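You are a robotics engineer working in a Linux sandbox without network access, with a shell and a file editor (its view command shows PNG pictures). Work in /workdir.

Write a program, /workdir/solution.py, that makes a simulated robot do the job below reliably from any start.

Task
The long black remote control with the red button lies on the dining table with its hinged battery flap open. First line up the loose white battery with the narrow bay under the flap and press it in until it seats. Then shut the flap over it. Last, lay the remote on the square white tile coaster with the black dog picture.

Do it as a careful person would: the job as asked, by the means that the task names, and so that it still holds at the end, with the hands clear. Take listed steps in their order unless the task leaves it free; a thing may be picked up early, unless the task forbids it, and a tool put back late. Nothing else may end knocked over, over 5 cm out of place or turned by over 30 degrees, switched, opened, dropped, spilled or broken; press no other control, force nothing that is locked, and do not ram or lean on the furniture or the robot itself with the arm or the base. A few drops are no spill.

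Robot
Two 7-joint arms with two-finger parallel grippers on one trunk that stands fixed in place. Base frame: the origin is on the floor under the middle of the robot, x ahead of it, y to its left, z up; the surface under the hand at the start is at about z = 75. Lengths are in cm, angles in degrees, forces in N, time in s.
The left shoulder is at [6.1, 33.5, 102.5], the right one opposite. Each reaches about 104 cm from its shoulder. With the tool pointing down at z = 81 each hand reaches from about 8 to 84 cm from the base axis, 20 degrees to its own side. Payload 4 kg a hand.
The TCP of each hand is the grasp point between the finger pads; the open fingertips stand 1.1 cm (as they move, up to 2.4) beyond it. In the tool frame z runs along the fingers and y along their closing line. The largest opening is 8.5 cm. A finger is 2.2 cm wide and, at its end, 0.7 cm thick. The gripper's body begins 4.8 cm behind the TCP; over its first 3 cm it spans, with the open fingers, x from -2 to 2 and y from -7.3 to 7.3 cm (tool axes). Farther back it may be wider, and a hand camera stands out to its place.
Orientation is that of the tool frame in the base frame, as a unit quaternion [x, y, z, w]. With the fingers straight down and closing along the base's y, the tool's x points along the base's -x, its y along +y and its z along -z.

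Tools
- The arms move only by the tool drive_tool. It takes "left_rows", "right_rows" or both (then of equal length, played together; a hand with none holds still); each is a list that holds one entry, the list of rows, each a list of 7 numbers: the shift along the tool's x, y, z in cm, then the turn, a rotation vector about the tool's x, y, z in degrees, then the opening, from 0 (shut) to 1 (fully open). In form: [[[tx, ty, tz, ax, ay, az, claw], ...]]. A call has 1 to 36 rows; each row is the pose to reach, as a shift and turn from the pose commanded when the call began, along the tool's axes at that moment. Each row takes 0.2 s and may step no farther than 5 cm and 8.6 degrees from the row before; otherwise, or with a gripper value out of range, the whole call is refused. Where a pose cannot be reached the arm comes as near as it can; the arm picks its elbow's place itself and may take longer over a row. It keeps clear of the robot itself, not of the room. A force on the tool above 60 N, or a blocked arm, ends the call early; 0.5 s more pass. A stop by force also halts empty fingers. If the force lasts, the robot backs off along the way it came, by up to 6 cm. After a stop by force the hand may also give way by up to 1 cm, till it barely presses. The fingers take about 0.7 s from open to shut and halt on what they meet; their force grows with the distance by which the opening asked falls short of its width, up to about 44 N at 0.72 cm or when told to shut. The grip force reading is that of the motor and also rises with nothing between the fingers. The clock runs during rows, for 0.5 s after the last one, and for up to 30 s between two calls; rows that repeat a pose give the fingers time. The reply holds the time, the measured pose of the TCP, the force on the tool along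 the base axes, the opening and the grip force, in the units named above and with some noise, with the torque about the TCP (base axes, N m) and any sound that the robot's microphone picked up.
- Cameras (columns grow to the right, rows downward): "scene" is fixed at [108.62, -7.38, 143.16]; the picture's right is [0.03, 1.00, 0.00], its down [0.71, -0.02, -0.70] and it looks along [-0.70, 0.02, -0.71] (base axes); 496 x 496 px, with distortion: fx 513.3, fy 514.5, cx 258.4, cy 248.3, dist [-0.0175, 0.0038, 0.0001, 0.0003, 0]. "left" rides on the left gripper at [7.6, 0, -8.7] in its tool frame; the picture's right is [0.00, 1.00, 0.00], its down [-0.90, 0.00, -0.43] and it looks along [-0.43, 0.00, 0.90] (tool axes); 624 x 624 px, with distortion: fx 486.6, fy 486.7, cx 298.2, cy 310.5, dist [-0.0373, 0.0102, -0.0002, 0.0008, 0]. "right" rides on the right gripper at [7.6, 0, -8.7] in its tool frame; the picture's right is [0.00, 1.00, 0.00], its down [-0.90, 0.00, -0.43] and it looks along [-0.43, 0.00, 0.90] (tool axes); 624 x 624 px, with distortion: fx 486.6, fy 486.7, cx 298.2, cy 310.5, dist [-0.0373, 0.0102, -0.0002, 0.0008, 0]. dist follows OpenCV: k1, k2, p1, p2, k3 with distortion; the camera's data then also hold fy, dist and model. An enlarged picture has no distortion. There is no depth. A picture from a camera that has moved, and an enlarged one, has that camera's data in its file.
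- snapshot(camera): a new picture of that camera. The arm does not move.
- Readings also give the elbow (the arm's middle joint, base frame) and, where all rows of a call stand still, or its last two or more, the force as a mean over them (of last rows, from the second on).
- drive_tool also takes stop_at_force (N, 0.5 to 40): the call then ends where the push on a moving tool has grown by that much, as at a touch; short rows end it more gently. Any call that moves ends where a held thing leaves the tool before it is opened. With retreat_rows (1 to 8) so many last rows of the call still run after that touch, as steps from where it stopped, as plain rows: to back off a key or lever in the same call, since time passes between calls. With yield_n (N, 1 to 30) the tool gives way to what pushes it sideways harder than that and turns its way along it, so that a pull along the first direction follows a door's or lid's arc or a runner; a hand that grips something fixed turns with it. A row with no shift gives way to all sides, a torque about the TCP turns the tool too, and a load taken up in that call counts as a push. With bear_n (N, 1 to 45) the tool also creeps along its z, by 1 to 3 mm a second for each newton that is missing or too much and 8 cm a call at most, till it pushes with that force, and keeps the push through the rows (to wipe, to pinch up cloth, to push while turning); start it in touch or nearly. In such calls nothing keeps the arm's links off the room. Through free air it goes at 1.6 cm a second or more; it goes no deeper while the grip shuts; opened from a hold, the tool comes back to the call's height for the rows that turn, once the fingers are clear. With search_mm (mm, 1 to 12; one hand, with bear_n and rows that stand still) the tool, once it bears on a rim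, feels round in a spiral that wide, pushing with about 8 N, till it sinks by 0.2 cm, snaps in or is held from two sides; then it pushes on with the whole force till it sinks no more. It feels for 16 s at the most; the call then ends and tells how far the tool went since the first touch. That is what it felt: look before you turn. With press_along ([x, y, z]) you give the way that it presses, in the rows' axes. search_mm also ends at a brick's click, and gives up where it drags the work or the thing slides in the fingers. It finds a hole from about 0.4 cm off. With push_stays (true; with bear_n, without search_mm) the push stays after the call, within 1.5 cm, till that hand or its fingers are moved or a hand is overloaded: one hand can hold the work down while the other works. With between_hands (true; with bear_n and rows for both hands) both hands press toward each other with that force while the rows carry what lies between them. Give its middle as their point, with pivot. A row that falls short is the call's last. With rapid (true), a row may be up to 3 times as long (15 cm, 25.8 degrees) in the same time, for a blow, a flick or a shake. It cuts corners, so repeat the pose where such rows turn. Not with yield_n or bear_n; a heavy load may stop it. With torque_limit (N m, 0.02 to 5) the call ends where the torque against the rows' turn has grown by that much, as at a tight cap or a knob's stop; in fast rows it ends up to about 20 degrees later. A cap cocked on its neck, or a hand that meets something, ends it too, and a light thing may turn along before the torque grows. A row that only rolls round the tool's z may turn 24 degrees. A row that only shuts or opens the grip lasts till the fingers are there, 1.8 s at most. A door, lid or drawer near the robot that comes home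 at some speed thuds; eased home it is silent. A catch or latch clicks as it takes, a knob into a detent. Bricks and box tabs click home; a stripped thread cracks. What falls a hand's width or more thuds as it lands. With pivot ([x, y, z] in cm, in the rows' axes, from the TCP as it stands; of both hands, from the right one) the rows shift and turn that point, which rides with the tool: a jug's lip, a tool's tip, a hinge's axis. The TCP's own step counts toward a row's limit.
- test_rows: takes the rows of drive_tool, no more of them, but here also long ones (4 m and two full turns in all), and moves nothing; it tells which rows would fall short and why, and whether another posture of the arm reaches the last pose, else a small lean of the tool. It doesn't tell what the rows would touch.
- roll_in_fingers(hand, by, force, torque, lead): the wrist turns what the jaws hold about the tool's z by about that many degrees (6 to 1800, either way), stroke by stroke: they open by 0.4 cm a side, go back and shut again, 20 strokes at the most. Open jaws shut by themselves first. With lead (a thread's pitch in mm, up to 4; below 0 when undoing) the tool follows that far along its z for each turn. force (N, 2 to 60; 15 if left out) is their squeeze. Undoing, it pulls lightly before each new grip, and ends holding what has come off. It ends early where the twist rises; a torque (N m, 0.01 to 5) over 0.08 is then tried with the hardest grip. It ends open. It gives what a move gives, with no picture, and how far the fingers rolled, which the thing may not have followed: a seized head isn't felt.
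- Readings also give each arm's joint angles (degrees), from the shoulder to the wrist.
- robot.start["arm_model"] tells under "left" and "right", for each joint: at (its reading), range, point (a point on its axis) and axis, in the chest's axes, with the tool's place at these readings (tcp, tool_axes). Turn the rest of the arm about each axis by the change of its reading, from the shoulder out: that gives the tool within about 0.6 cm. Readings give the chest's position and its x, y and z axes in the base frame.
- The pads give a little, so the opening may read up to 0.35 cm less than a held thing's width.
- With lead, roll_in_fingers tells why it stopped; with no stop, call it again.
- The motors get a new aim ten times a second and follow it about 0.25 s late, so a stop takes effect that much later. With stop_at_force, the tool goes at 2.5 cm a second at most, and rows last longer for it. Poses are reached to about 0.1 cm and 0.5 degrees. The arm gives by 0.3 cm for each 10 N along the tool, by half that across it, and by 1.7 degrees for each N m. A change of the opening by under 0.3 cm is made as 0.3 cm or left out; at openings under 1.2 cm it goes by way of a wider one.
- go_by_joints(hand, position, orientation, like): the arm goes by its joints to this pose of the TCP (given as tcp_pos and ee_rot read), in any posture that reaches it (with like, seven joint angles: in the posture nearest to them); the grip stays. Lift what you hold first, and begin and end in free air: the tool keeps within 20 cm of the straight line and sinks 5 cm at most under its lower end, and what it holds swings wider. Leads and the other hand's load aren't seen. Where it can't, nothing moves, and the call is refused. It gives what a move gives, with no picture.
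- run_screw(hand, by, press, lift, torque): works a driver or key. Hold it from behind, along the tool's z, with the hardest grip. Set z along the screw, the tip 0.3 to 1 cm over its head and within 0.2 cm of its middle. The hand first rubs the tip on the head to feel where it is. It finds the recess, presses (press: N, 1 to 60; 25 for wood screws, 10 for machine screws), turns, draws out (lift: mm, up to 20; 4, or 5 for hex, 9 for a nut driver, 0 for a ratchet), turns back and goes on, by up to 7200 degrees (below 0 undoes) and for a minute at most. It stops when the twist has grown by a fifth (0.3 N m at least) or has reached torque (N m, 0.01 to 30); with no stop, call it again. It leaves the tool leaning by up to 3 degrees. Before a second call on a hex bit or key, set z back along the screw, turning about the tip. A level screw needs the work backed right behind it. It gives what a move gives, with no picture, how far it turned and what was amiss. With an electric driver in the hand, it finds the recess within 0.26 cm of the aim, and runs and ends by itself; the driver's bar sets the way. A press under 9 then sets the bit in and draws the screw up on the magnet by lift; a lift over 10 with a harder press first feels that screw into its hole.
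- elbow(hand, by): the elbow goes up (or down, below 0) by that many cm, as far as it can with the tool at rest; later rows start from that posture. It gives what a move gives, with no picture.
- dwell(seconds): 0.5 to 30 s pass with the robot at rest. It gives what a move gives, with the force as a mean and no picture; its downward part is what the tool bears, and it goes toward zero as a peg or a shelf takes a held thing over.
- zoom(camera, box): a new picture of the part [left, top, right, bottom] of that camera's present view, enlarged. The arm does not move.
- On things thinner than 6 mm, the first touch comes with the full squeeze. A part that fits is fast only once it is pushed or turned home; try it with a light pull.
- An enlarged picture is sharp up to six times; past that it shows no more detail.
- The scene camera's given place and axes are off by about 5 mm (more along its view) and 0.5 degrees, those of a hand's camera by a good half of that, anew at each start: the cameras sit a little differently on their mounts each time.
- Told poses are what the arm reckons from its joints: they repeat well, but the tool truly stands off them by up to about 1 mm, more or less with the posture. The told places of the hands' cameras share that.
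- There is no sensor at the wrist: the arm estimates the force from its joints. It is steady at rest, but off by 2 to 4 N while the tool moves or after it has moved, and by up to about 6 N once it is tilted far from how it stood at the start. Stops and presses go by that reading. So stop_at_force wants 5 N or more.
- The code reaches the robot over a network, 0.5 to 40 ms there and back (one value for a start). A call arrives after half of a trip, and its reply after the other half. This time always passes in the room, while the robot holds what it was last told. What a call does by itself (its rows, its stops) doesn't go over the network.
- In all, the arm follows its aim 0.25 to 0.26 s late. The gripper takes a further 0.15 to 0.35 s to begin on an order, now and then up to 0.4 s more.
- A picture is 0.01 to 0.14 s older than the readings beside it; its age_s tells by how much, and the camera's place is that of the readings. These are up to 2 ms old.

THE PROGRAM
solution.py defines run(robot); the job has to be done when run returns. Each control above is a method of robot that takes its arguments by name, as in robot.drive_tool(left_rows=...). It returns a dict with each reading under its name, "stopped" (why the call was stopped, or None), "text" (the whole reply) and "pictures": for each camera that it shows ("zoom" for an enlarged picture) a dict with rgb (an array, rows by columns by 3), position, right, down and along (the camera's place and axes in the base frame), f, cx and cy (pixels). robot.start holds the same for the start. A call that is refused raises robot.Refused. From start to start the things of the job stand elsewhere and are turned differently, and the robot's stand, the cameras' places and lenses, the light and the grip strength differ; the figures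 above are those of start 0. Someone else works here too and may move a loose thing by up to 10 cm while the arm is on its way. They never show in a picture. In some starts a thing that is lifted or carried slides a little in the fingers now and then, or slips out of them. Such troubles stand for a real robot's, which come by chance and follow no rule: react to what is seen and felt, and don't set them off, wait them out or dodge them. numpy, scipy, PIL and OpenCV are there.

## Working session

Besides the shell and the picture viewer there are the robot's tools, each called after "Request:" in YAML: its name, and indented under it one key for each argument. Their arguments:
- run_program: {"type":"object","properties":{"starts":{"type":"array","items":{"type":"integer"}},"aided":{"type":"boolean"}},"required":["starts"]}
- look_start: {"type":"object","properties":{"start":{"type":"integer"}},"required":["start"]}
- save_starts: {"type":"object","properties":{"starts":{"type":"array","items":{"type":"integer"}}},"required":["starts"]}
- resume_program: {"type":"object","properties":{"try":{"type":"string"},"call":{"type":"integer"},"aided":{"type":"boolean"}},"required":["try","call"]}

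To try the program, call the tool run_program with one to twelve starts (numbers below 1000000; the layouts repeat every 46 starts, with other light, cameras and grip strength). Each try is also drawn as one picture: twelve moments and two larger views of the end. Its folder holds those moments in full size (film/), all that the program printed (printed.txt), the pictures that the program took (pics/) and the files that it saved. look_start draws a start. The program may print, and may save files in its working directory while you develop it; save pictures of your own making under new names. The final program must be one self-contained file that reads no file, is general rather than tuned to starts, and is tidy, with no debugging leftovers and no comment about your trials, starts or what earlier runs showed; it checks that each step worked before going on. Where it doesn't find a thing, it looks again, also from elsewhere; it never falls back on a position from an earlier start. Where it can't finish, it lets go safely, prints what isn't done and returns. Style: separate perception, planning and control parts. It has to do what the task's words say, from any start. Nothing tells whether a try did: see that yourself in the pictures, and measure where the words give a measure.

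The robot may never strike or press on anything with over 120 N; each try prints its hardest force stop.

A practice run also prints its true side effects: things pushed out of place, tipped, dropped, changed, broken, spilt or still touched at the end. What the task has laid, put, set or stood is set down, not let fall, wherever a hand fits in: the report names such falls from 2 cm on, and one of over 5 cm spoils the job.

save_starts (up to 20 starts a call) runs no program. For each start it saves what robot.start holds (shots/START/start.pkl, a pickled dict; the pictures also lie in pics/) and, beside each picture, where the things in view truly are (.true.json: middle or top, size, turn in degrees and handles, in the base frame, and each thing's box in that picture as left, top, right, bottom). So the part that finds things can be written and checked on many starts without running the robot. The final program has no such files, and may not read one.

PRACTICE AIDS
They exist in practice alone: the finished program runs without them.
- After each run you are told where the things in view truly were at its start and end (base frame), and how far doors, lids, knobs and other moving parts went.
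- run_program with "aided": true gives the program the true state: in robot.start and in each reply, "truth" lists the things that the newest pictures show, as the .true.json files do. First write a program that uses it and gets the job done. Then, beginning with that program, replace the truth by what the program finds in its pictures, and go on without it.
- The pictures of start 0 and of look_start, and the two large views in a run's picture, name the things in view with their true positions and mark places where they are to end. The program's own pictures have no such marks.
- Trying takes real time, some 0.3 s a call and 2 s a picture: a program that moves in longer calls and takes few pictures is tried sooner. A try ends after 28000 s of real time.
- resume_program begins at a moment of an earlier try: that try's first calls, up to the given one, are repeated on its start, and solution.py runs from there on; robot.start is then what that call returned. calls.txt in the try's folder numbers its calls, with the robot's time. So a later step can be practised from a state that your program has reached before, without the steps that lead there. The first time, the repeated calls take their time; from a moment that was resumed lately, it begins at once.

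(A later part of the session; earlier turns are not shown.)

View /workdir/pics/sheet0.png

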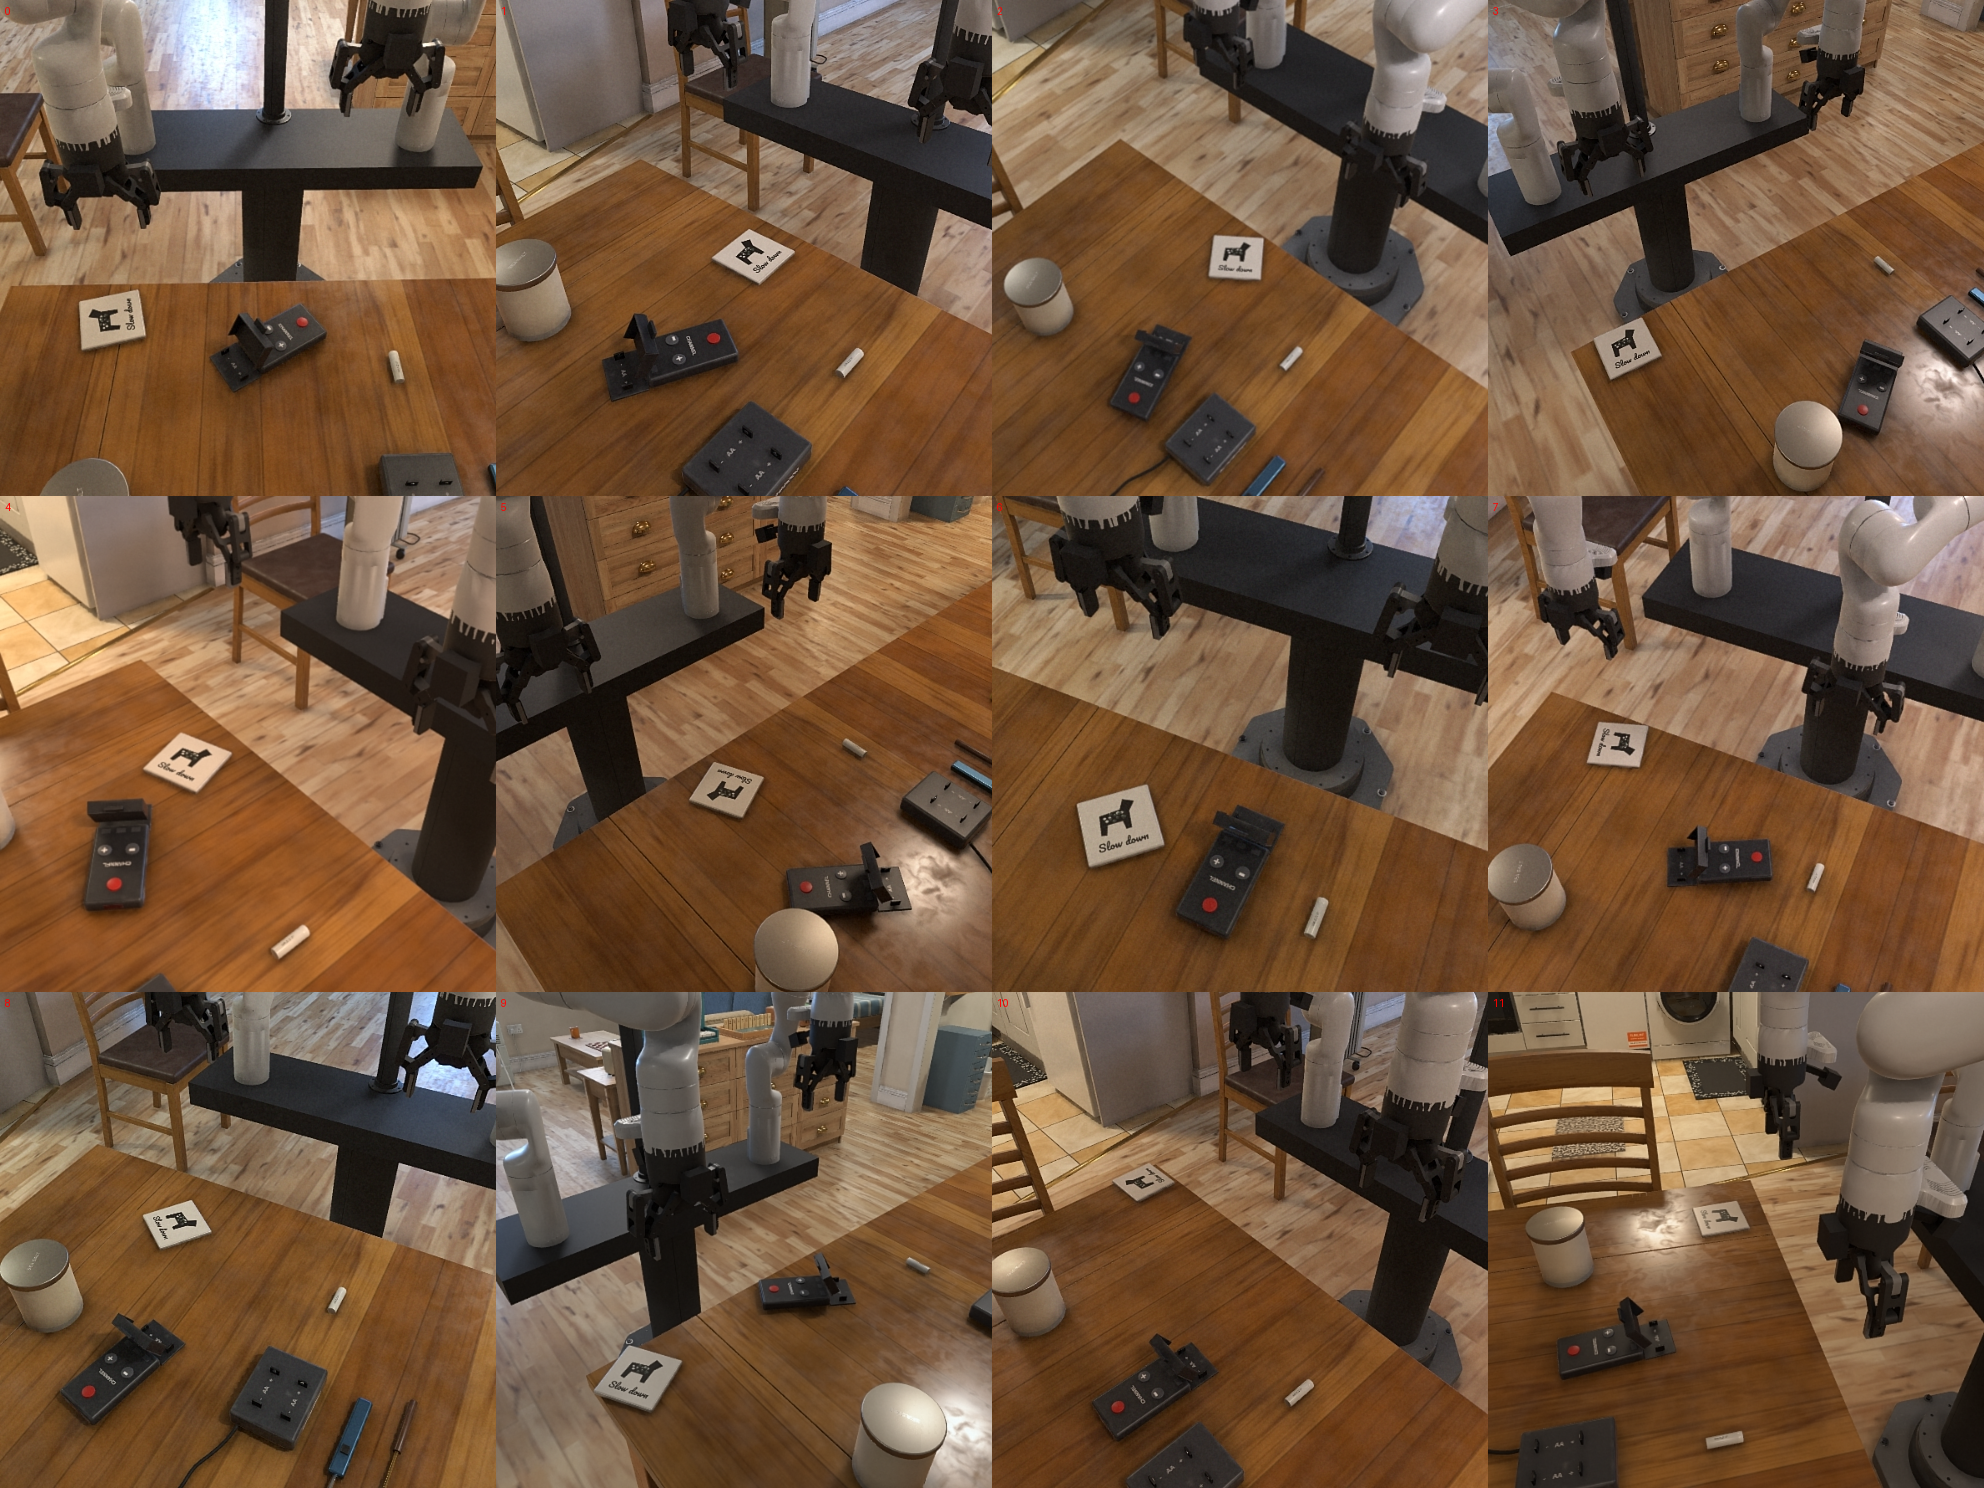

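View /workdir/pics/sheet24.png

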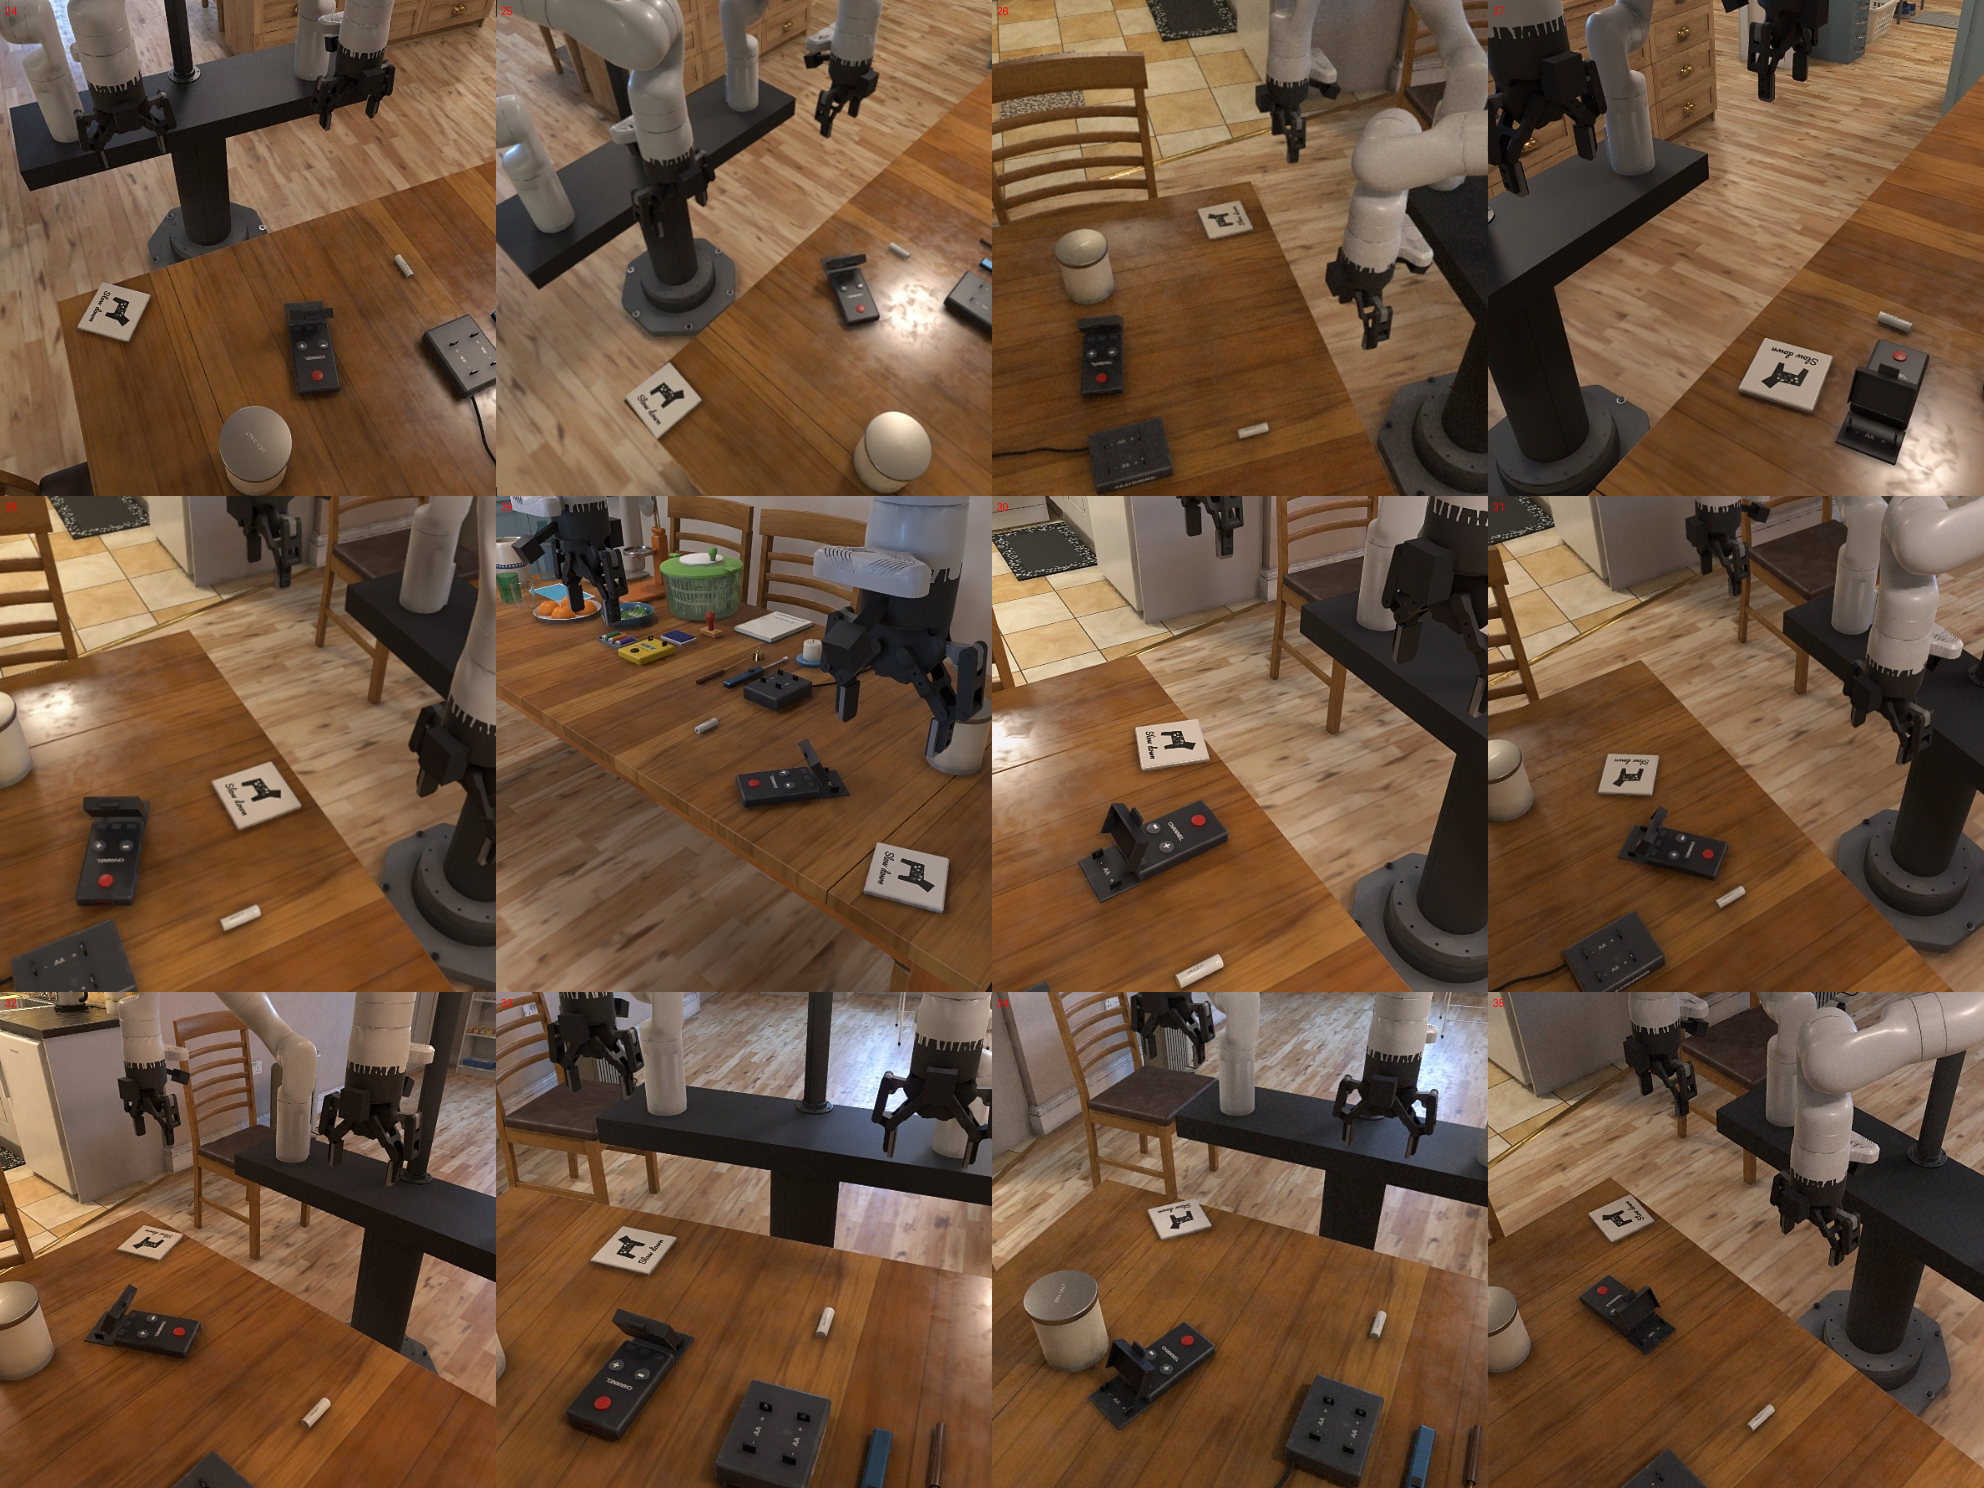

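```bash
cd /workdir; mkdir -p dev; cat > dev/base.py <<'E'
import numpy as np, json, pickle
from scipy.spatial.transform import Rotation as Rot
from PIL import Image

def down(yaw, tilt=0.0):
    """tool pointing down; yaw=0: camera on the robot side looking to +x. tilt>0: fingers lean to the camera's look direction"""
    R0=np.diag([-1.,1,-1])
    return Rot.from_euler('z',yaw,degrees=True).as_matrix()@Rot.from_euler('y',-tilt,degrees=True).as_matrix()@R0

class Arm:
    def __init__(s,robot,hand,st):
        s.r=robot; s.h=hand; s.st=st; s.claw=1.0
    @property
    def p(s): return np.array(s.st['last'][s.h+'_tcp_pos'],float)
    @property
    def R(s): return Rot.from_quat(s.st['last'][s.h+'_ee_rot']).as_matrix()
    def rows(s,p,R,claw,step=4.0,ang=8.0):
        d=s.R.T@(np.array(p)-s.p); rv=Rot.from_matrix(s.R.T@R).as_rotvec(degrees=True)
        n=max(1,int(np.ceil(max(np.linalg.norm(d)/step,np.linalg.norm(rv)/ang))))
        return [list(map(float,np.r_[d*k/n,rv*k/n,claw])) for k in range(1,n+1)]
    def drive(s,rows,**kw):
        o=s.r.drive_tool(**{s.h+'_rows':[rows]},**kw); s.st['last']=o; return o
    def move(s,p,R=None,claw=None,step=4.0,ang=8.0,hold=0,**kw):
        if R is None: R=s.R
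        if claw is not None: s.claw=claw
        while True:
            rows=s.rows(p,R,s.claw,step,ang)
            if len(rows)+hold<=36: break
            o=s.drive(rows[:30],**kw)
            if o['stopped']: return o
        return s.drive(rows+[rows[-1]]*hold,**kw)
    def grip(s,claw,n=1):
        s.claw=claw
        return s.drive([[0,0,0,0,0,0,claw]]*n)
def save(name,pic):
    Image.fromarray(pic['rgb']).save(name+'.png')
    pickle.dump(pic,open(name+'.pkl','wb'))
def truth(o): return {t['name']:t for t in (o['truth']['things'] if isinstance(o['truth'],dict) and 'things' in o['truth'] else o['truth'])}
def project(pic,P):
    d=np.atleast_2d(P)-pic['position']; z=d@pic['along']; x=d@pic['right']/z; y=d@pic['down']/z
    if 'dist' in pic and pic['dist'] is not None:
        k1,k2,p1,p2,k3=pic['dist']; r2=x*x+y*y; g=1+k1*r2+k2*r2**2+k3*r2**3
        x,y=x*g+2*p1*x*y+p2*(r2+2*x*x), y*g+p1*(r2+2*y*y)+2*p2*x*y
    return np.c_[pic['f']*x+pic['cx'],pic.get('fy',pic['f'])*y+pic['cy']]
E
cat dev/base.py > solution.py; cat >> solution.py <<'E'
def run(robot):
    st={'last':robot.start}
    print(robot.start.get('truth'))
    L=Arm(robot,'left',st); Rr=Arm(robot,'right',st)
    c=np.array([63.8,-4.0,75.0]); yaw=32.0
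    u=np.array([np.cos(np.radians(yaw)),np.sin(np.radians(yaw)),0]); v=np.array([-u[1],u[0],0]); z=np.array([0,0,1.])
    bay=c-6.3*v+z*1
    def look(A,name,tgt,yw,tilt,dist,half=5.5):
        R=down(yw,tilt)
        al=R@np.array([-0.43,0,0.903]); cam=tgt-al*dist; p=cam-R@np.array([7.6,0,-8.7])
        o=A.move(p,R,hold=1); print(name,p.round(1),o['text'],list(o['pictures']))
        pic=robot.snapshot(camera=A.h)['pictures'][A.h]; save(name,pic)
        q=project(pic,tgt)[0]; h=half/dist*pic['f']
        zp=robot.zoom(camera=A.h,box=[int(q[0]-h),int(q[1]-h),int(q[0]+h),int(q[1]+h)]); print(zp['text']); save(name+'_z',zp['pictures']['zoom'])
    look(L,'bat',np.array([68.1,15,75.7]),0,0,20,4)
    look(L,'bat2',np.array([68.1,15,75.7]),60,20,20,4)
    L.move([45,30,100],down(0))
    look(Rr,'bay_a',bay,yaw+90,0,24)
    look(Rr,'bay_b',bay,yaw+90,-25,24)
    look(Rr,'bay_c',bay+z*2,yaw+90,25,24)
    look(Rr,'bay_d',bay+z*2+2*v,yaw,0,26,7)
    Rr.move(Rr.p+z*3)
    look(Rr,'bay_e',bay+z*2+2*v,yaw,40,30,7)
    Rr.move(Rr.p+z*6)
    look(Rr,'top',c+2*z,yaw,-25,30,10)
E
```

```text
(no output)
```

Request:
run_program:
  starts: [0]
  aided: true

```text
start 0: the program ran to its end; ended at 22 s after 27 calls; force stops 0; side effects: none; picture: runs/005_start0/film.png
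truly, at the start (base frame, cm): remote control middle [63.8, -4.0, 76.0], turned 32.0 degrees; remote control battery flap middle [65.3, -6.5, 80.2], turned to 118.0 degrees (shut 0.0, open 125.0); tile coaster middle [58.0, -29.5, 75.4], turned -166.0 degrees; remote control channel down button middle [61.9, -4.2, 77.2], slid to -0.0 (shut 0.0, open 0.2); remote control channel up button middle [64.9, -2.3, 77.2], slid to -0.0 (shut 0.0, open 0.2); remote control power button middle [60.5, 1.3, 77.2], slid to -0.0 (shut 0.0, open 0.2); candle lid middle [90.0, -25.0, 85.2], turned -180.0 degrees; jar candle middle [90.0, -25.0, 80.0], turned -180.0 degrees; battery middle [68.1, 15.0, 75.7], turned -180.0 degrees
truly, at the end (base frame, cm): remote control middle [63.8, -4.0, 76.0], turned 32.0 degrees; remote control battery flap middle [65.3, -6.5, 80.2], turned to 118.0 degrees (shut 0.0, open 125.0); tile coaster middle [58.0, -29.5, 75.4], turned -166.0 degrees; remote control channel down button middle [61.9, -4.2, 77.2], slid to -0.0 (shut 0.0, open 0.2); remote control channel up button middle [64.9, -2.3, 77.2], slid to -0.0 (shut 0.0, open 0.2); remote control power button middle [60.5, 1.3, 77.2], slid to -0.0 (shut 0.0, open 0.2); battery middle [68.1, 15.0, 75.7], turned -180.0 degrees; candle lid middle [90.0, -25.0, 85.2], turned -180.0 degrees; back charger bay middle [88.8, 12.5, 78.6], slid to -0.0 (shut 0.0, open 0.0); battery charger middle [88.0, 14.2, 76.5], turned -180.0 degrees; jar candle middle [90.0, -25.0, 80.0], turned -180.0 degrees; front charger bay middle [88.8, 16.7, 78.6], slid to -0.0 (shut 0.0, open 0.0)
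truly, parts that move: remote control battery flap turns from 0 (shut) to 125 (open) degrees: 118 at the start, 118 to 118 on the way, 118 at the end; remote control channel down button slides from 0 (shut) to 2 (open) mm: -0 at the start, -0 to -0 on the way, -0 at the end; remote control channel up button slides from 0 (shut) to 2 (open) mm: -0 at the start, -0 to -0 on the way, -0 at the end; remote control power button slides from 0 (shut) to 2 (open) mm: -0 at the start, -0 to -0 on the way, -0 at the end; front charger bay slides from 0 (shut) to 0 (open) mm: -0 at the start, -0 to -0 on the way, -0 at the end; back charger bay slides from 0 (shut) to 0 (open) mm: -0 at the start, -0 to -0 on the way, -0 at the end; lighter switch slides from 0 (shut) to 10 (open) mm: 0 at the start, 0 to 0 on the way, 0 at the end; battery tester test button slides from 0 (shut) to 2 (open) mm: -0 at the start, -0 to -0 on the way, -0 at the end
er_gap: 8.5
left_gripper_force: 0.1
left_joint angles: [-26.7, 18.6, -40.6, 98.2, 12.7, 68.1, 162.9]
left_elbow: [17.29, 39.49, 142.5]
right_tcp_pos: [63.09, -9.5, 92.78]
right_ee_rot: [-0.273, 0.962, -0.001, -0.001]
right_ft_force: [-2.1, 0.2, -0.5]
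right_wrist_torque: [0.01, -0.48, 0.03]
right_finger_gap: 8.5
right_gripper_force: 0.1
right_joint angles: [-0.3, 73.6, -96.8, 53.7, 80.4, 105.1, 156.1]
right_elbow: [46.2, -34.51, 115.0]
right joints allow a turn about the tool's z of: [340.0, -20.0]
chest position: [0.0, -0.01, 102.48]
chest axes: [[1.0, 0.0001, 0.0], [-0.0001, 1.0, 0.0], [0.0, 0.0, 1.0]] []
2.37 times; it has an f, cx and cy of its own
bay_e [ 52.6 -16.1  88.7] t: 18.1
left_tcp_pos: [44.92, 30.0, 99.88]
left_ee_rot: [0.001, 1.0, -0.002, -0.002]
left_ft_force: [0.0, 0.3, -0.2]
left_wrist_torque: [-0.22, -0.04, 0.05]
left_finger_gap: 8.5
left_gripper_force: 0.0
left_joint angles: [-26.7, 18.7, -40.6, 98.2, 12.7, 68.1, 162.8]
left_elbow: [17.4, 39.51, 142.5]
right_tcp_pos: [52.57, -16.12, 88.69]
right_ee_rot: [-0.258, 0.903, 0.093, 0.33]
right_ft_force: [1.7, -1.4, 0.5]
right_wrist_torque: [0.25, 0.09, 0.2]
right_finger_gap: 8.5
right_gripper_force: 0.1
right_joint angles: [-35.7, 77.5, -99.5, 129.7, 111.4, 72.5, 110.8]
right_elbow: [38.49, -57.9, 112.19]
right joints allow a turn about the tool's z of: [300.0, -150.0]
chest position: [0.0, -0.01, 102.48]
chest axes: [[1.0, -0.0001, 0.0], [0.0001, 1.0, 0.0], [0.0, 0.0, 1.0]] []
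2.74 times; it has an f, cx and cy of its own
top [66.3 -2.4 95.9] t: 22.1
left_tcp_pos: [44.93, 30.02, 99.89]
left_ee_rot: [0.001, 1.0, -0.002, -0.002]
left_ft_force: [1.4, 0.5, 0.4]
left_wrist_torque: [-0.35, 0.16, 0.11]
left_finger_gap: 8.5
left_gripper_force: 0.0
left_joint angles: [-26.7, 18.6, -40.6, 98.2, 12.7, 68.1, 162.8]
left_elbow: [17.4, 39.51, 142.5]
right_tcp_pos: [63.03, -5.47, 95.48]
right_ee_rot: [-0.277, 0.957, -0.025, -0.085]
right_ft_force: [-0.6, 0.6, 0.4]
right_wrist_torque: [-0.1, -0.17, 0.08]
right_finger_gap: 8.5
right_gripper_force: 0.1
right_joint angles: [19.9, 72.1, -90.0, 16.4, 83.9, 117.3, 175.0]
right_elbow: [43.89, -20.6, 116.11]
right hand out of reach, approached as far as the arm can: row 8 (row 8: joint 6, 7 at its end (1 is at the shoulder); short by 2.3 cm and 8.0 degrees)
right joints allow a turn about the tool's z of: [350.0, 0.0]
chest position: [0.0, -0.01, 102.48]
chest axes: [[1.0, 0.0, 0.0], [0.0, 1.0, 0.0], [0.0, 0.0, 1.0]] []
1.91 times; it has an f, cx and cy of its own
```

```bash
cd /workdir; ls runs/005_start0 runs/005_start0/*/; cat runs/005_start0/calls.txt; head -c 2500 runs/005_start0/printed.txt; grep -n "reach\|^[a-z_0-9]* \[" runs/005_start0/printed.txt
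```

```text
runs/005_start0:
bat.pkl
bat.png
bat2.pkl
bat2.png
bat2_z.pkl
bat2_z.png
bat_z.pkl
bat_z.png
bay_a.pkl
bay_a.png
bay_a_z.pkl
bay_a_z.png
bay_b.pkl
bay_b.png
bay_b_z.pkl
bay_b_z.png
bay_c.pkl
bay_c.png
bay_c_z.pkl
bay_c_z.png
bay_d.pkl
bay_d.png
bay_d_z.pkl
bay_d_z.png
bay_e.pkl
bay_e.png
bay_e_z.pkl
bay_e_z.png
calls.txt
film
film.png
pics
printed.txt
solution.py
top.pkl
top.png
top_z.pkl
top_z.png

runs/005_start0/film/:
00_0s.png
01_0s.png
02_5s.png
03_5s.png
04_11s.png
05_11s.png
06_16s.png
07_16s.png
08_22s.png
09_22s.png
10_22s.png
11_22s.png

runs/005_start0/pics/:
000_left.json
000_left.png
000_right.json
000_right.png
000_scene.json
000_scene.png
002_left.json
002_left.png
003_zoom.json
003_zoom.png
006_left.json
006_left.png
007_zoom.json
007_zoom.png
011_right.json
011_right.png
012_zoom.json
012_zoom.png
014_right.json
014_right.png
015_zoom.json
015_zoom.png
017_right.json
017_right.png
018_zoom.json
018_zoom.png
020_right.json
020_right.png
021_zoom.json
021_zoom.png
025_right.json
025_right.png
026_zoom.json
026_zoom.png
030_right.json
030_right.png
031_zoom.json
031_zoom.png
1 2.4 s drive_tool
2 2.4 s snapshot
3 2.6 s zoom
4 5.1 s drive_tool
5 5.1 s snapshot
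6 5.3 s zoom
7 8.0 s drive_tool
8 10.7 s drive_tool
9 10.7 s snapshot
10 10.9 s zoom
11 11.9 s drive_tool
12 11.9 s snapshot
13 12.1 s zoom
14 13.1 s drive_tool
15 13.1 s snapshot
16 13.3 s zoom
17 14.8 s drive_tool
18 14.8 s snapshot
19 15.1 s zoom
20 16.0 s drive_tool
21 18.1 s drive_tool
22 18.1 s snapshot
23 18.3 s zoom
24 19.5 s drive_tool
25 22.1 s drive_tool
26 22.1 s snapshot
27 22.3 s zoom
[{'name': 'remote control', 'centre': [63.8, -4.0, 76.0], 'size': [7.2, 17.5, 2.0], 'yaw': 32.0, 'tilt': 0, 'foot_top_z': [75.0, 77.0]}, {'name': 'remote control battery flap', 'centre': [65.3, -6.5, 80.2], 'handles': [[64.7, -5.4, 82.3]], 'moves': 'turns', 'axis': [-0.85, -0.53, 0.0], 'pivot': [65.9, -7.4, 77.2], 'now': 118.0, 'shut_open': [0.0, 125.0]}, {'name': 'tile coaster', 'centre': [58.0, -29.5, 75.4], 'size': [10.0, 10.0, 0.8], 'yaw': -166.0, 'tilt': 0, 'foot_top_z': [75.0, 75.8]}, {'name': 'remote control channel down button', 'centre': [61.9, -4.2, 77.2], 'handles': [[61.9, -4.2, 77.3]], 'moves': 'slides', 'axis': [0.0, 0.0, -1.0], 'now': -0.0, 'shut_open': [0.0, 0.2]}, {'name': 'remote control channel up button', 'centre': [64.9, -2.3, 77.2], 'handles': [[64.9, -2.3, 77.3]], 'moves': 'slides', 'axis': [0.0, 0.0, -1.0], 'now': -0.0, 'shut_open': [0.0, 0.2]}, {'name': 'remote control power button', 'centre': [60.5, 1.3, 77.2], 'handles': [[60.5, 1.3, 77.3]], 'moves': 'slides', 'axis': [0.0, 0.0, -1.0], 'now': -0.0, 'shut_open': [0.0, 0.2]}, {'name': 'candle lid', 'centre': [90.0, -25.0, 85.2], 'size': [9.8, 9.8, 2.0], 'yaw': -180.0, 'tilt': 0, 'foot_top_z': [84.2, 86.2]}, {'name': 'jar candle', 'centre': [90.0, -25.0, 80.0], 'size': [9.2, 9.2, 10.0], 'yaw': -180.0, 'tilt': 0, 'foot_top_z': [75.0, 85.0]}, {'name': 'battery', 'centre': [68.1, 15.0, 75.7], 'size': [4.9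, 1.4, 1.4], 'yaw': -180.0, 'tilt': 0, 'foot_top_z': [75.0, 76.4]}]
bat [67.1 15.  85.1] t: 2.4
left_tcp_pos: [67.14, 15.03, 85.03]
left_ee_rot: [0.0, 1.0, 0.0, -0.001]
left_ft_force: [-0.3, 0.6, -1.1]
left_wrist_torque: [-0.41, -0.24, -0.05]
left_finger_gap: 8.5
left_gripper_force: 0.1
left_joint angles: [6.7, 57.0, -24.5, 55.1, 21.5, 71.8, 152.3]
left_elbow: [41.0, 29.51, 125.59]
right_tcp_pos: [56.05, -26.11, 95.52]
right_ee_rot: [0.0, 1.0, 0.0, 0.0]
right_ft_force: [-0.1, 0.1, -0.3]
right_wrist_torque: [-0.07, -0.07, -0.05]
right_finger_gap: 8.5
right_gripper_force: 0.0
right_joint angles: [-22.3, 42.3, -56.2, 80.7, 35.3, 75.5, 144.4]
right_elbow: [31.5, -44.29, 134.01]
left joints allow a turn about the tool's z of: [30.0, -360.0]
chest position: [0.0, -0.01, 102.48]
chest axes: [[1.0, 0.0, 0.0], [0.0, 1.0, 0.0], [0.0, 0.0, 1.0]] []
3.19 times; it has an f, cx and cy of its own
bat2 [66.  11.4 84.2] t: 5.1
left_tcp_pos: [66.02, 11.37, 84.2]
left_ee_rot: [-0.492, 0.853, 0.088, 0.152]
left_ft_force: [-0.3, 1.3, 0.4]
left_wrist_torque: [-0.33, -0.04, -0.01]
left_finger_gap: 8.5
left_2:bat [67.1 15.  85.1] t: 2.4
23:bat2 [66.  11.4 84.2] t: 5.1
44:bay_a [ 68.6 -11.6  89. ] t: 10.7
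61:right hand out of reach, approached as far as the arm can: row 8 (row 8: joint 6, 7 at its end (1 is at the shoulder); short by 1.4 cm and 8.0 degrees)
66:bay_b [65.5 -6.8 88.9] t: 11.9
83:right hand out of reach, approached as far as the arm can: row 1 (row 1: joint 6, 7 at its end (1 is at the shoulder); short by 1.3 cm and 7.0 degrees)
88:bay_c [ 71.3 -16.1  88.6] t: 13.1
105:right hand out of reach, approached as far as the arm can: row 1 (row 1: joint 6, 7 at its end (1 is at the shoulder); short by 1.1 cm and 7.0 degrees)
110:bay_d [63.  -9.5 92.8] t: 14.8
131:bay_e [ 52.6 -16.1  88.7] t: 18.1
152:top [66.3 -2.4 95.9] t: 22.1
169:right hand out of reach, approached as far as the arm can: row 8 (row 8: joint 6, 7 at its end (1 is at the shoulder); short by 2.3 cm and 8.0 degrees)
```

```bash
cd /workdir; cat > dev/sheet.py <<'E'
import sys
from PIL import Image, ImageDraw
out=sys.argv[1]; cols=int(sys.argv[2]); size=int(sys.argv[3]); fs=sys.argv[4:]
rows=(len(fs)+cols-1)//cols
im=Image.new('RGB',(cols*size,rows*size))
for i,f in enumerate(fs):
    a=Image.open(f).convert('RGB'); a.thumbnail((size,size),Image.LANCZOS)
    if max(a.size)<size: k=size/max(a.size); a=a.resize((int(a.size[0]*k),int(a.size[1]*k)),Image.BICUBIC)
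    ImageDraw.Draw(a).text((4,4),'/'.join(f.split('/')[-3:]),fill=(255,255,0)); im.paste(a,(size*(i%cols),size*(i//cols)))
im.save(out)
E
cd runs/005_start0; python3 -c "
from PIL import Image
import numpy as np
for n in ['bay_a','bay_b','bay_c','bay_d','bay_e','top']:
    a=np.array(Image.open(n+'_z.png')); print(a.shape); Image.fromarray((255*(a/255.)**0.55).astype('uint8')).save(n+'_g.png')
"; python3 ../../dev/sheet.py ../../pics/a.png 3 624 bay_?_g.png top_g.png;  python3 ../../dev/sheet.py ../../pics/b.png 2 624 bat*_z.png bat.png bay_a.png
```

```text
(624, 624, 3)
(624, 624, 3)
(624, 624, 3)
(624, 624, 3)
(624, 624, 3)
(624, 624, 3)
```

View /workdir/pics/a.png

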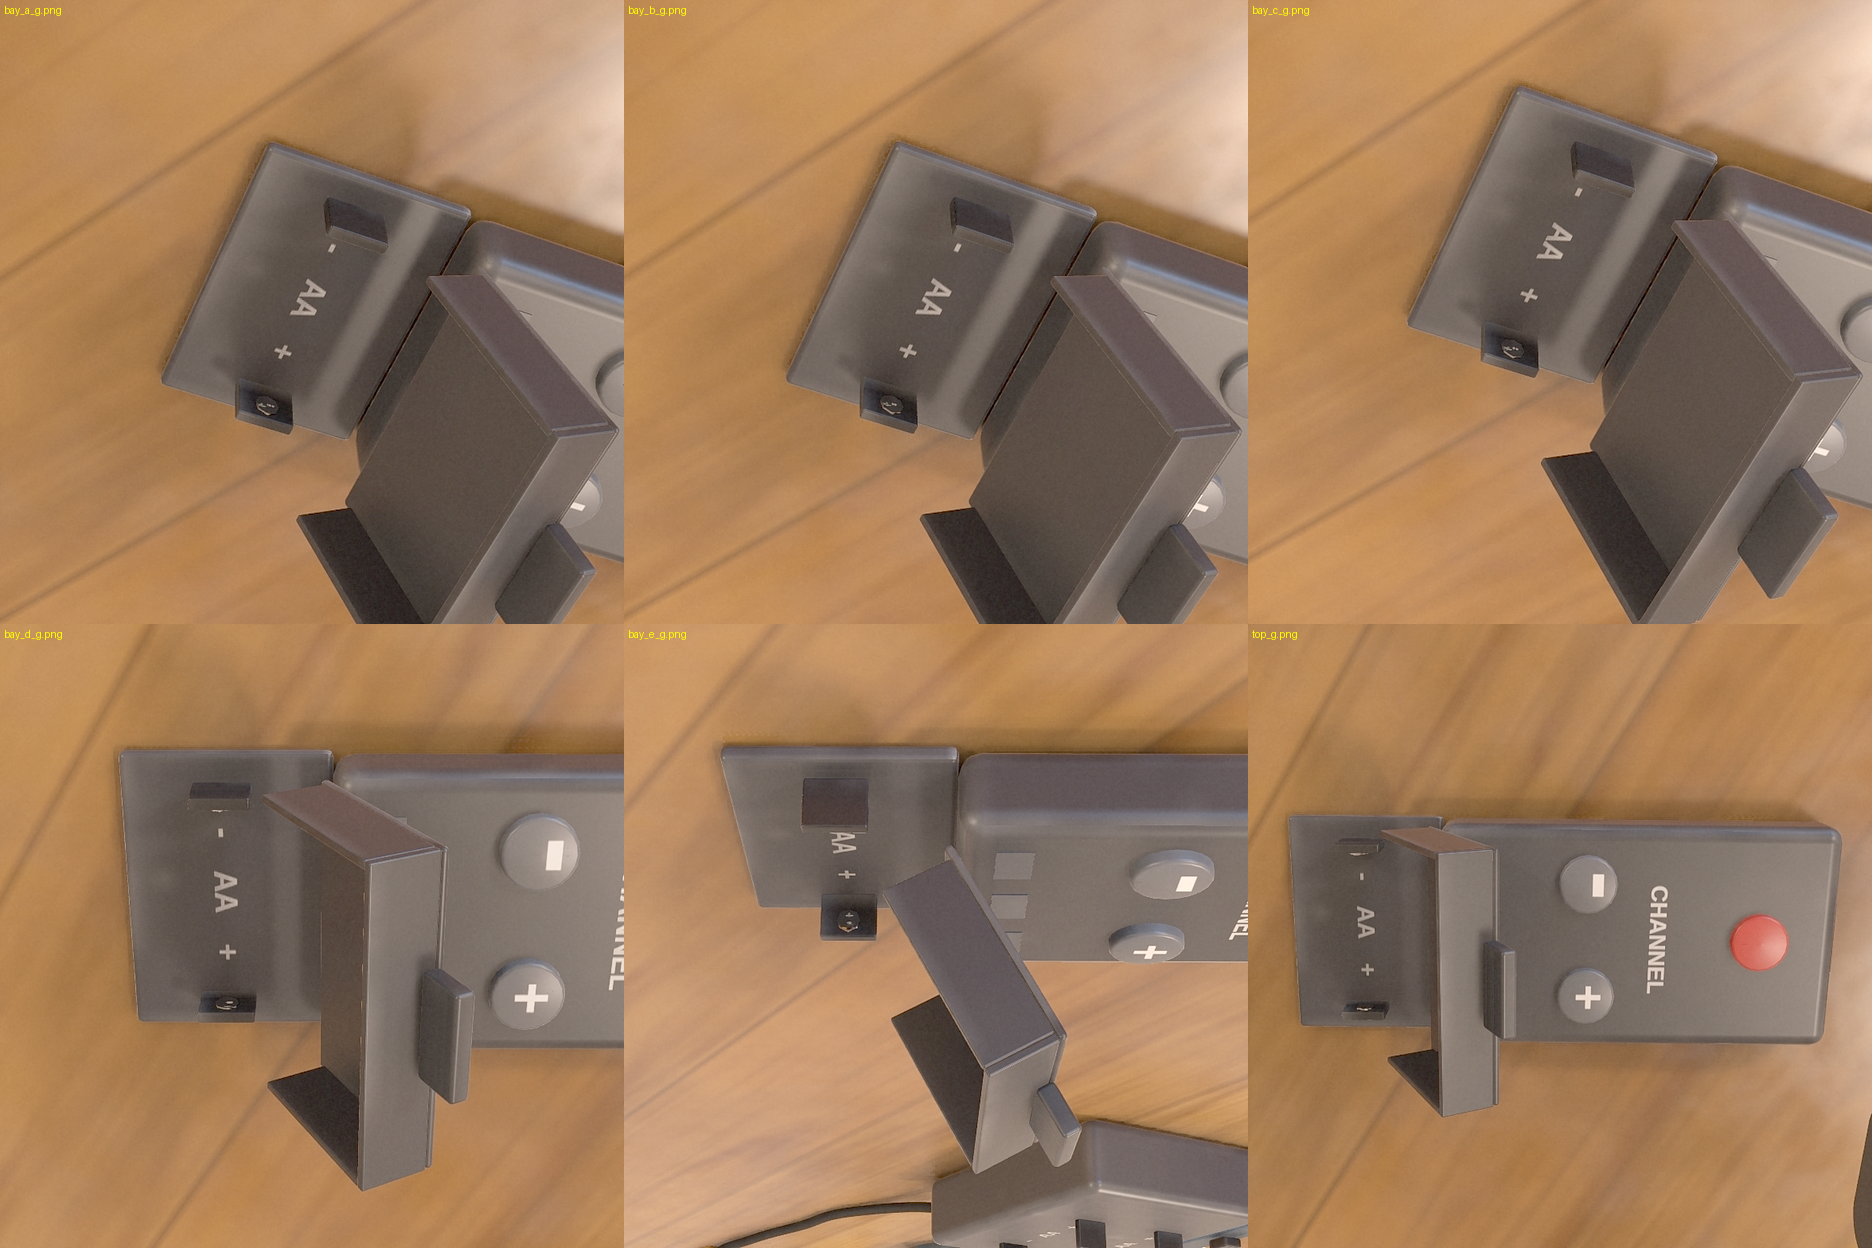

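View /workdir/pics/b.png

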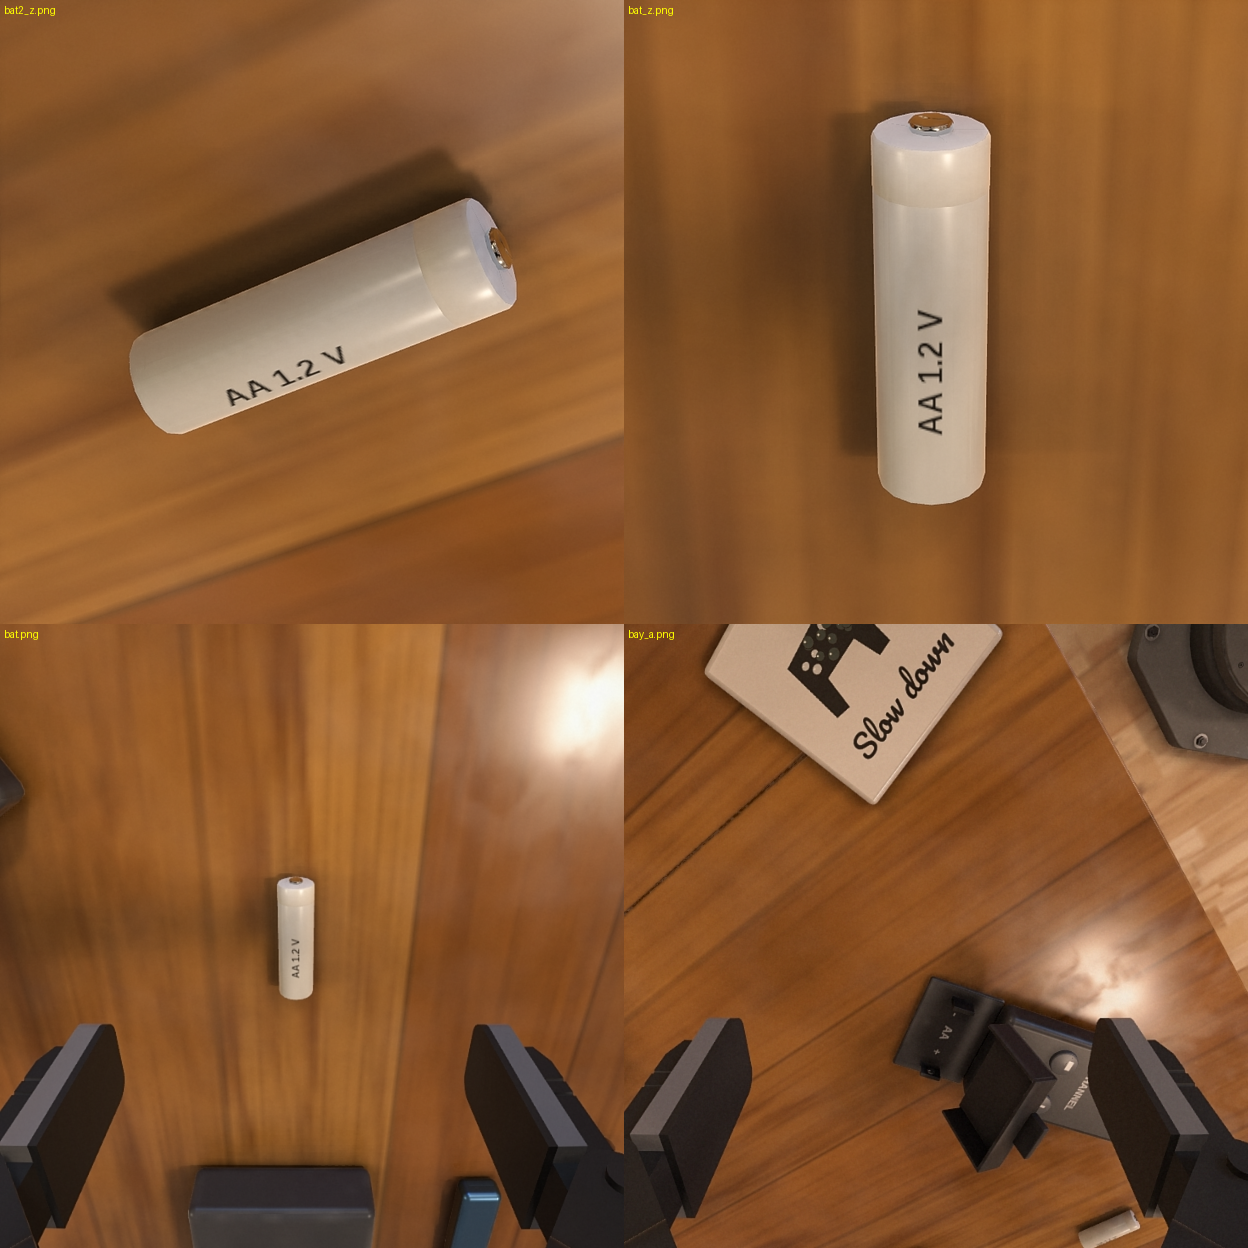

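```bash
cd /workdir; cat dev/base.py > solution.py; cat >> solution.py <<'E'
def run(robot):
    st={'last':robot.start}
    L=Arm(robot,'left',st); Rr=Arm(robot,'right',st)
    T=truth(robot.start); c=np.array(T['remote control']['centre']); c[2]=75; yaw=T['remote control']['yaw']
    u=np.array([np.cos(np.radians(yaw)),np.sin(np.radians(yaw)),0]); v=np.array([-u[1],u[0],0]); z=np.array([0,0,1.])
    bay=c-6.3*v+z*1
    def look(A,name,tgt,yw,tilt,dist,half=5.5):
        R=down(yw,tilt)
        al=R@np.array([-0.43,0,0.903]); cam=tgt-al*dist; p=cam-R@np.array([7.6,0,-8.7])
        o=A.move(p,R,hold=3); print(name,p.round(1),o['left_joint angles'],[l for l in o['text'].split('\n') if 'reach' in l or 'allow' in l])
        pic=robot.snapshot(camera=A.h)['pictures'][A.h]; pic['tcp']=A.p; pic['R']=A.R; save(name,pic)
        q=project(pic,tgt)[0]; h=half/dist*pic['f']
        zp=robot.zoom(camera=A.h,box=[int(q[0]-h),int(q[1]-h),int(q[0]+h),int(q[1]+h)]); zp=zp['pictures']['zoom']; zp['tcp']=A.p; zp['R']=A.R; save(name+'_z',zp)
    Rr.move([40,-35,105])
    look(L,'v0',bay,yaw,0,24,6)
    look(L,'v1',bay+2*z+2*v,yaw,35,28,7)
    look(L,'v2',c+z*2,yaw-45,10,32,11)
    look(L,'v3',c+z*2,yaw-90,0,30,11)
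    look(L,'v4',c+z*2,yaw-180,-25,30,11)
    look(L,'v5',bay,yaw-180,-25,24,6)
    look(L,'v6',bay,yaw-180,0,24,6)
    look(L,'v7',bay,yaw-270,0,24,6)
    look(L,'v8',bay+z*1,yaw-270,25,26,6)
    # gripper as seen by the scene camera
    sc=robot.start['pictures']['scene']
    a=np.degrees(np.arctan2(sc['along'][1],sc['along'][0]))
    R=down(a if a<0 else a-360,0); p=np.array([58,18,92.])
    L.move(L.p+z*5); L.move(p,R)
    for nm,cl in [('g_open',1),('g_72',0.85),('g_14',0.165),('g_0',0)]:
        o=L.grip(cl,3); print(nm,o['left_finger_gap'],o['left_gripper_force'])
        q=project(sc,p+z*7)[0]; h=15/np.linalg.norm(p-sc['position'])*sc['f']
        zp=robot.zoom(camera='scene',box=[int(q[0]-h),int(q[1]-h),int(q[0]+h),int(q[1]+h)])['pictures']['zoom']; zp['tcp']=L.p; zp['R']=L.R; save(nm,zp)
        pic=robot.snapshot(camera='left')['pictures']['left'];pic['tcp']=L.p; pic['R']=L.R; save(nm+'_hand',pic)
    L.move(p,Rot.from_euler('z',90,degrees=True).as_matrix()@R,hold=2)
    zp=robot.zoom(camera='scene',box=[int(q[0]-h),int(q[1]-h),int(q[0]+h),int(q[1]+h)])['pictures']['zoom']; zp['tcp']=L.p; zp['R']=L.R; save('g_side',zp)
    print(robot.test_rows(left_rows=[[[0,0,0,0,0,0,0],[40,0,0,0,0,0,0],[40,40,0,0,0,0,0],[-80,0,0,0,0,0,0]]]))
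    o=robot.go_by_joints(hand='left',position=[55,20,100],orientation=[0,1,0,0]); print(o)
E
```

```text
(no output)
```

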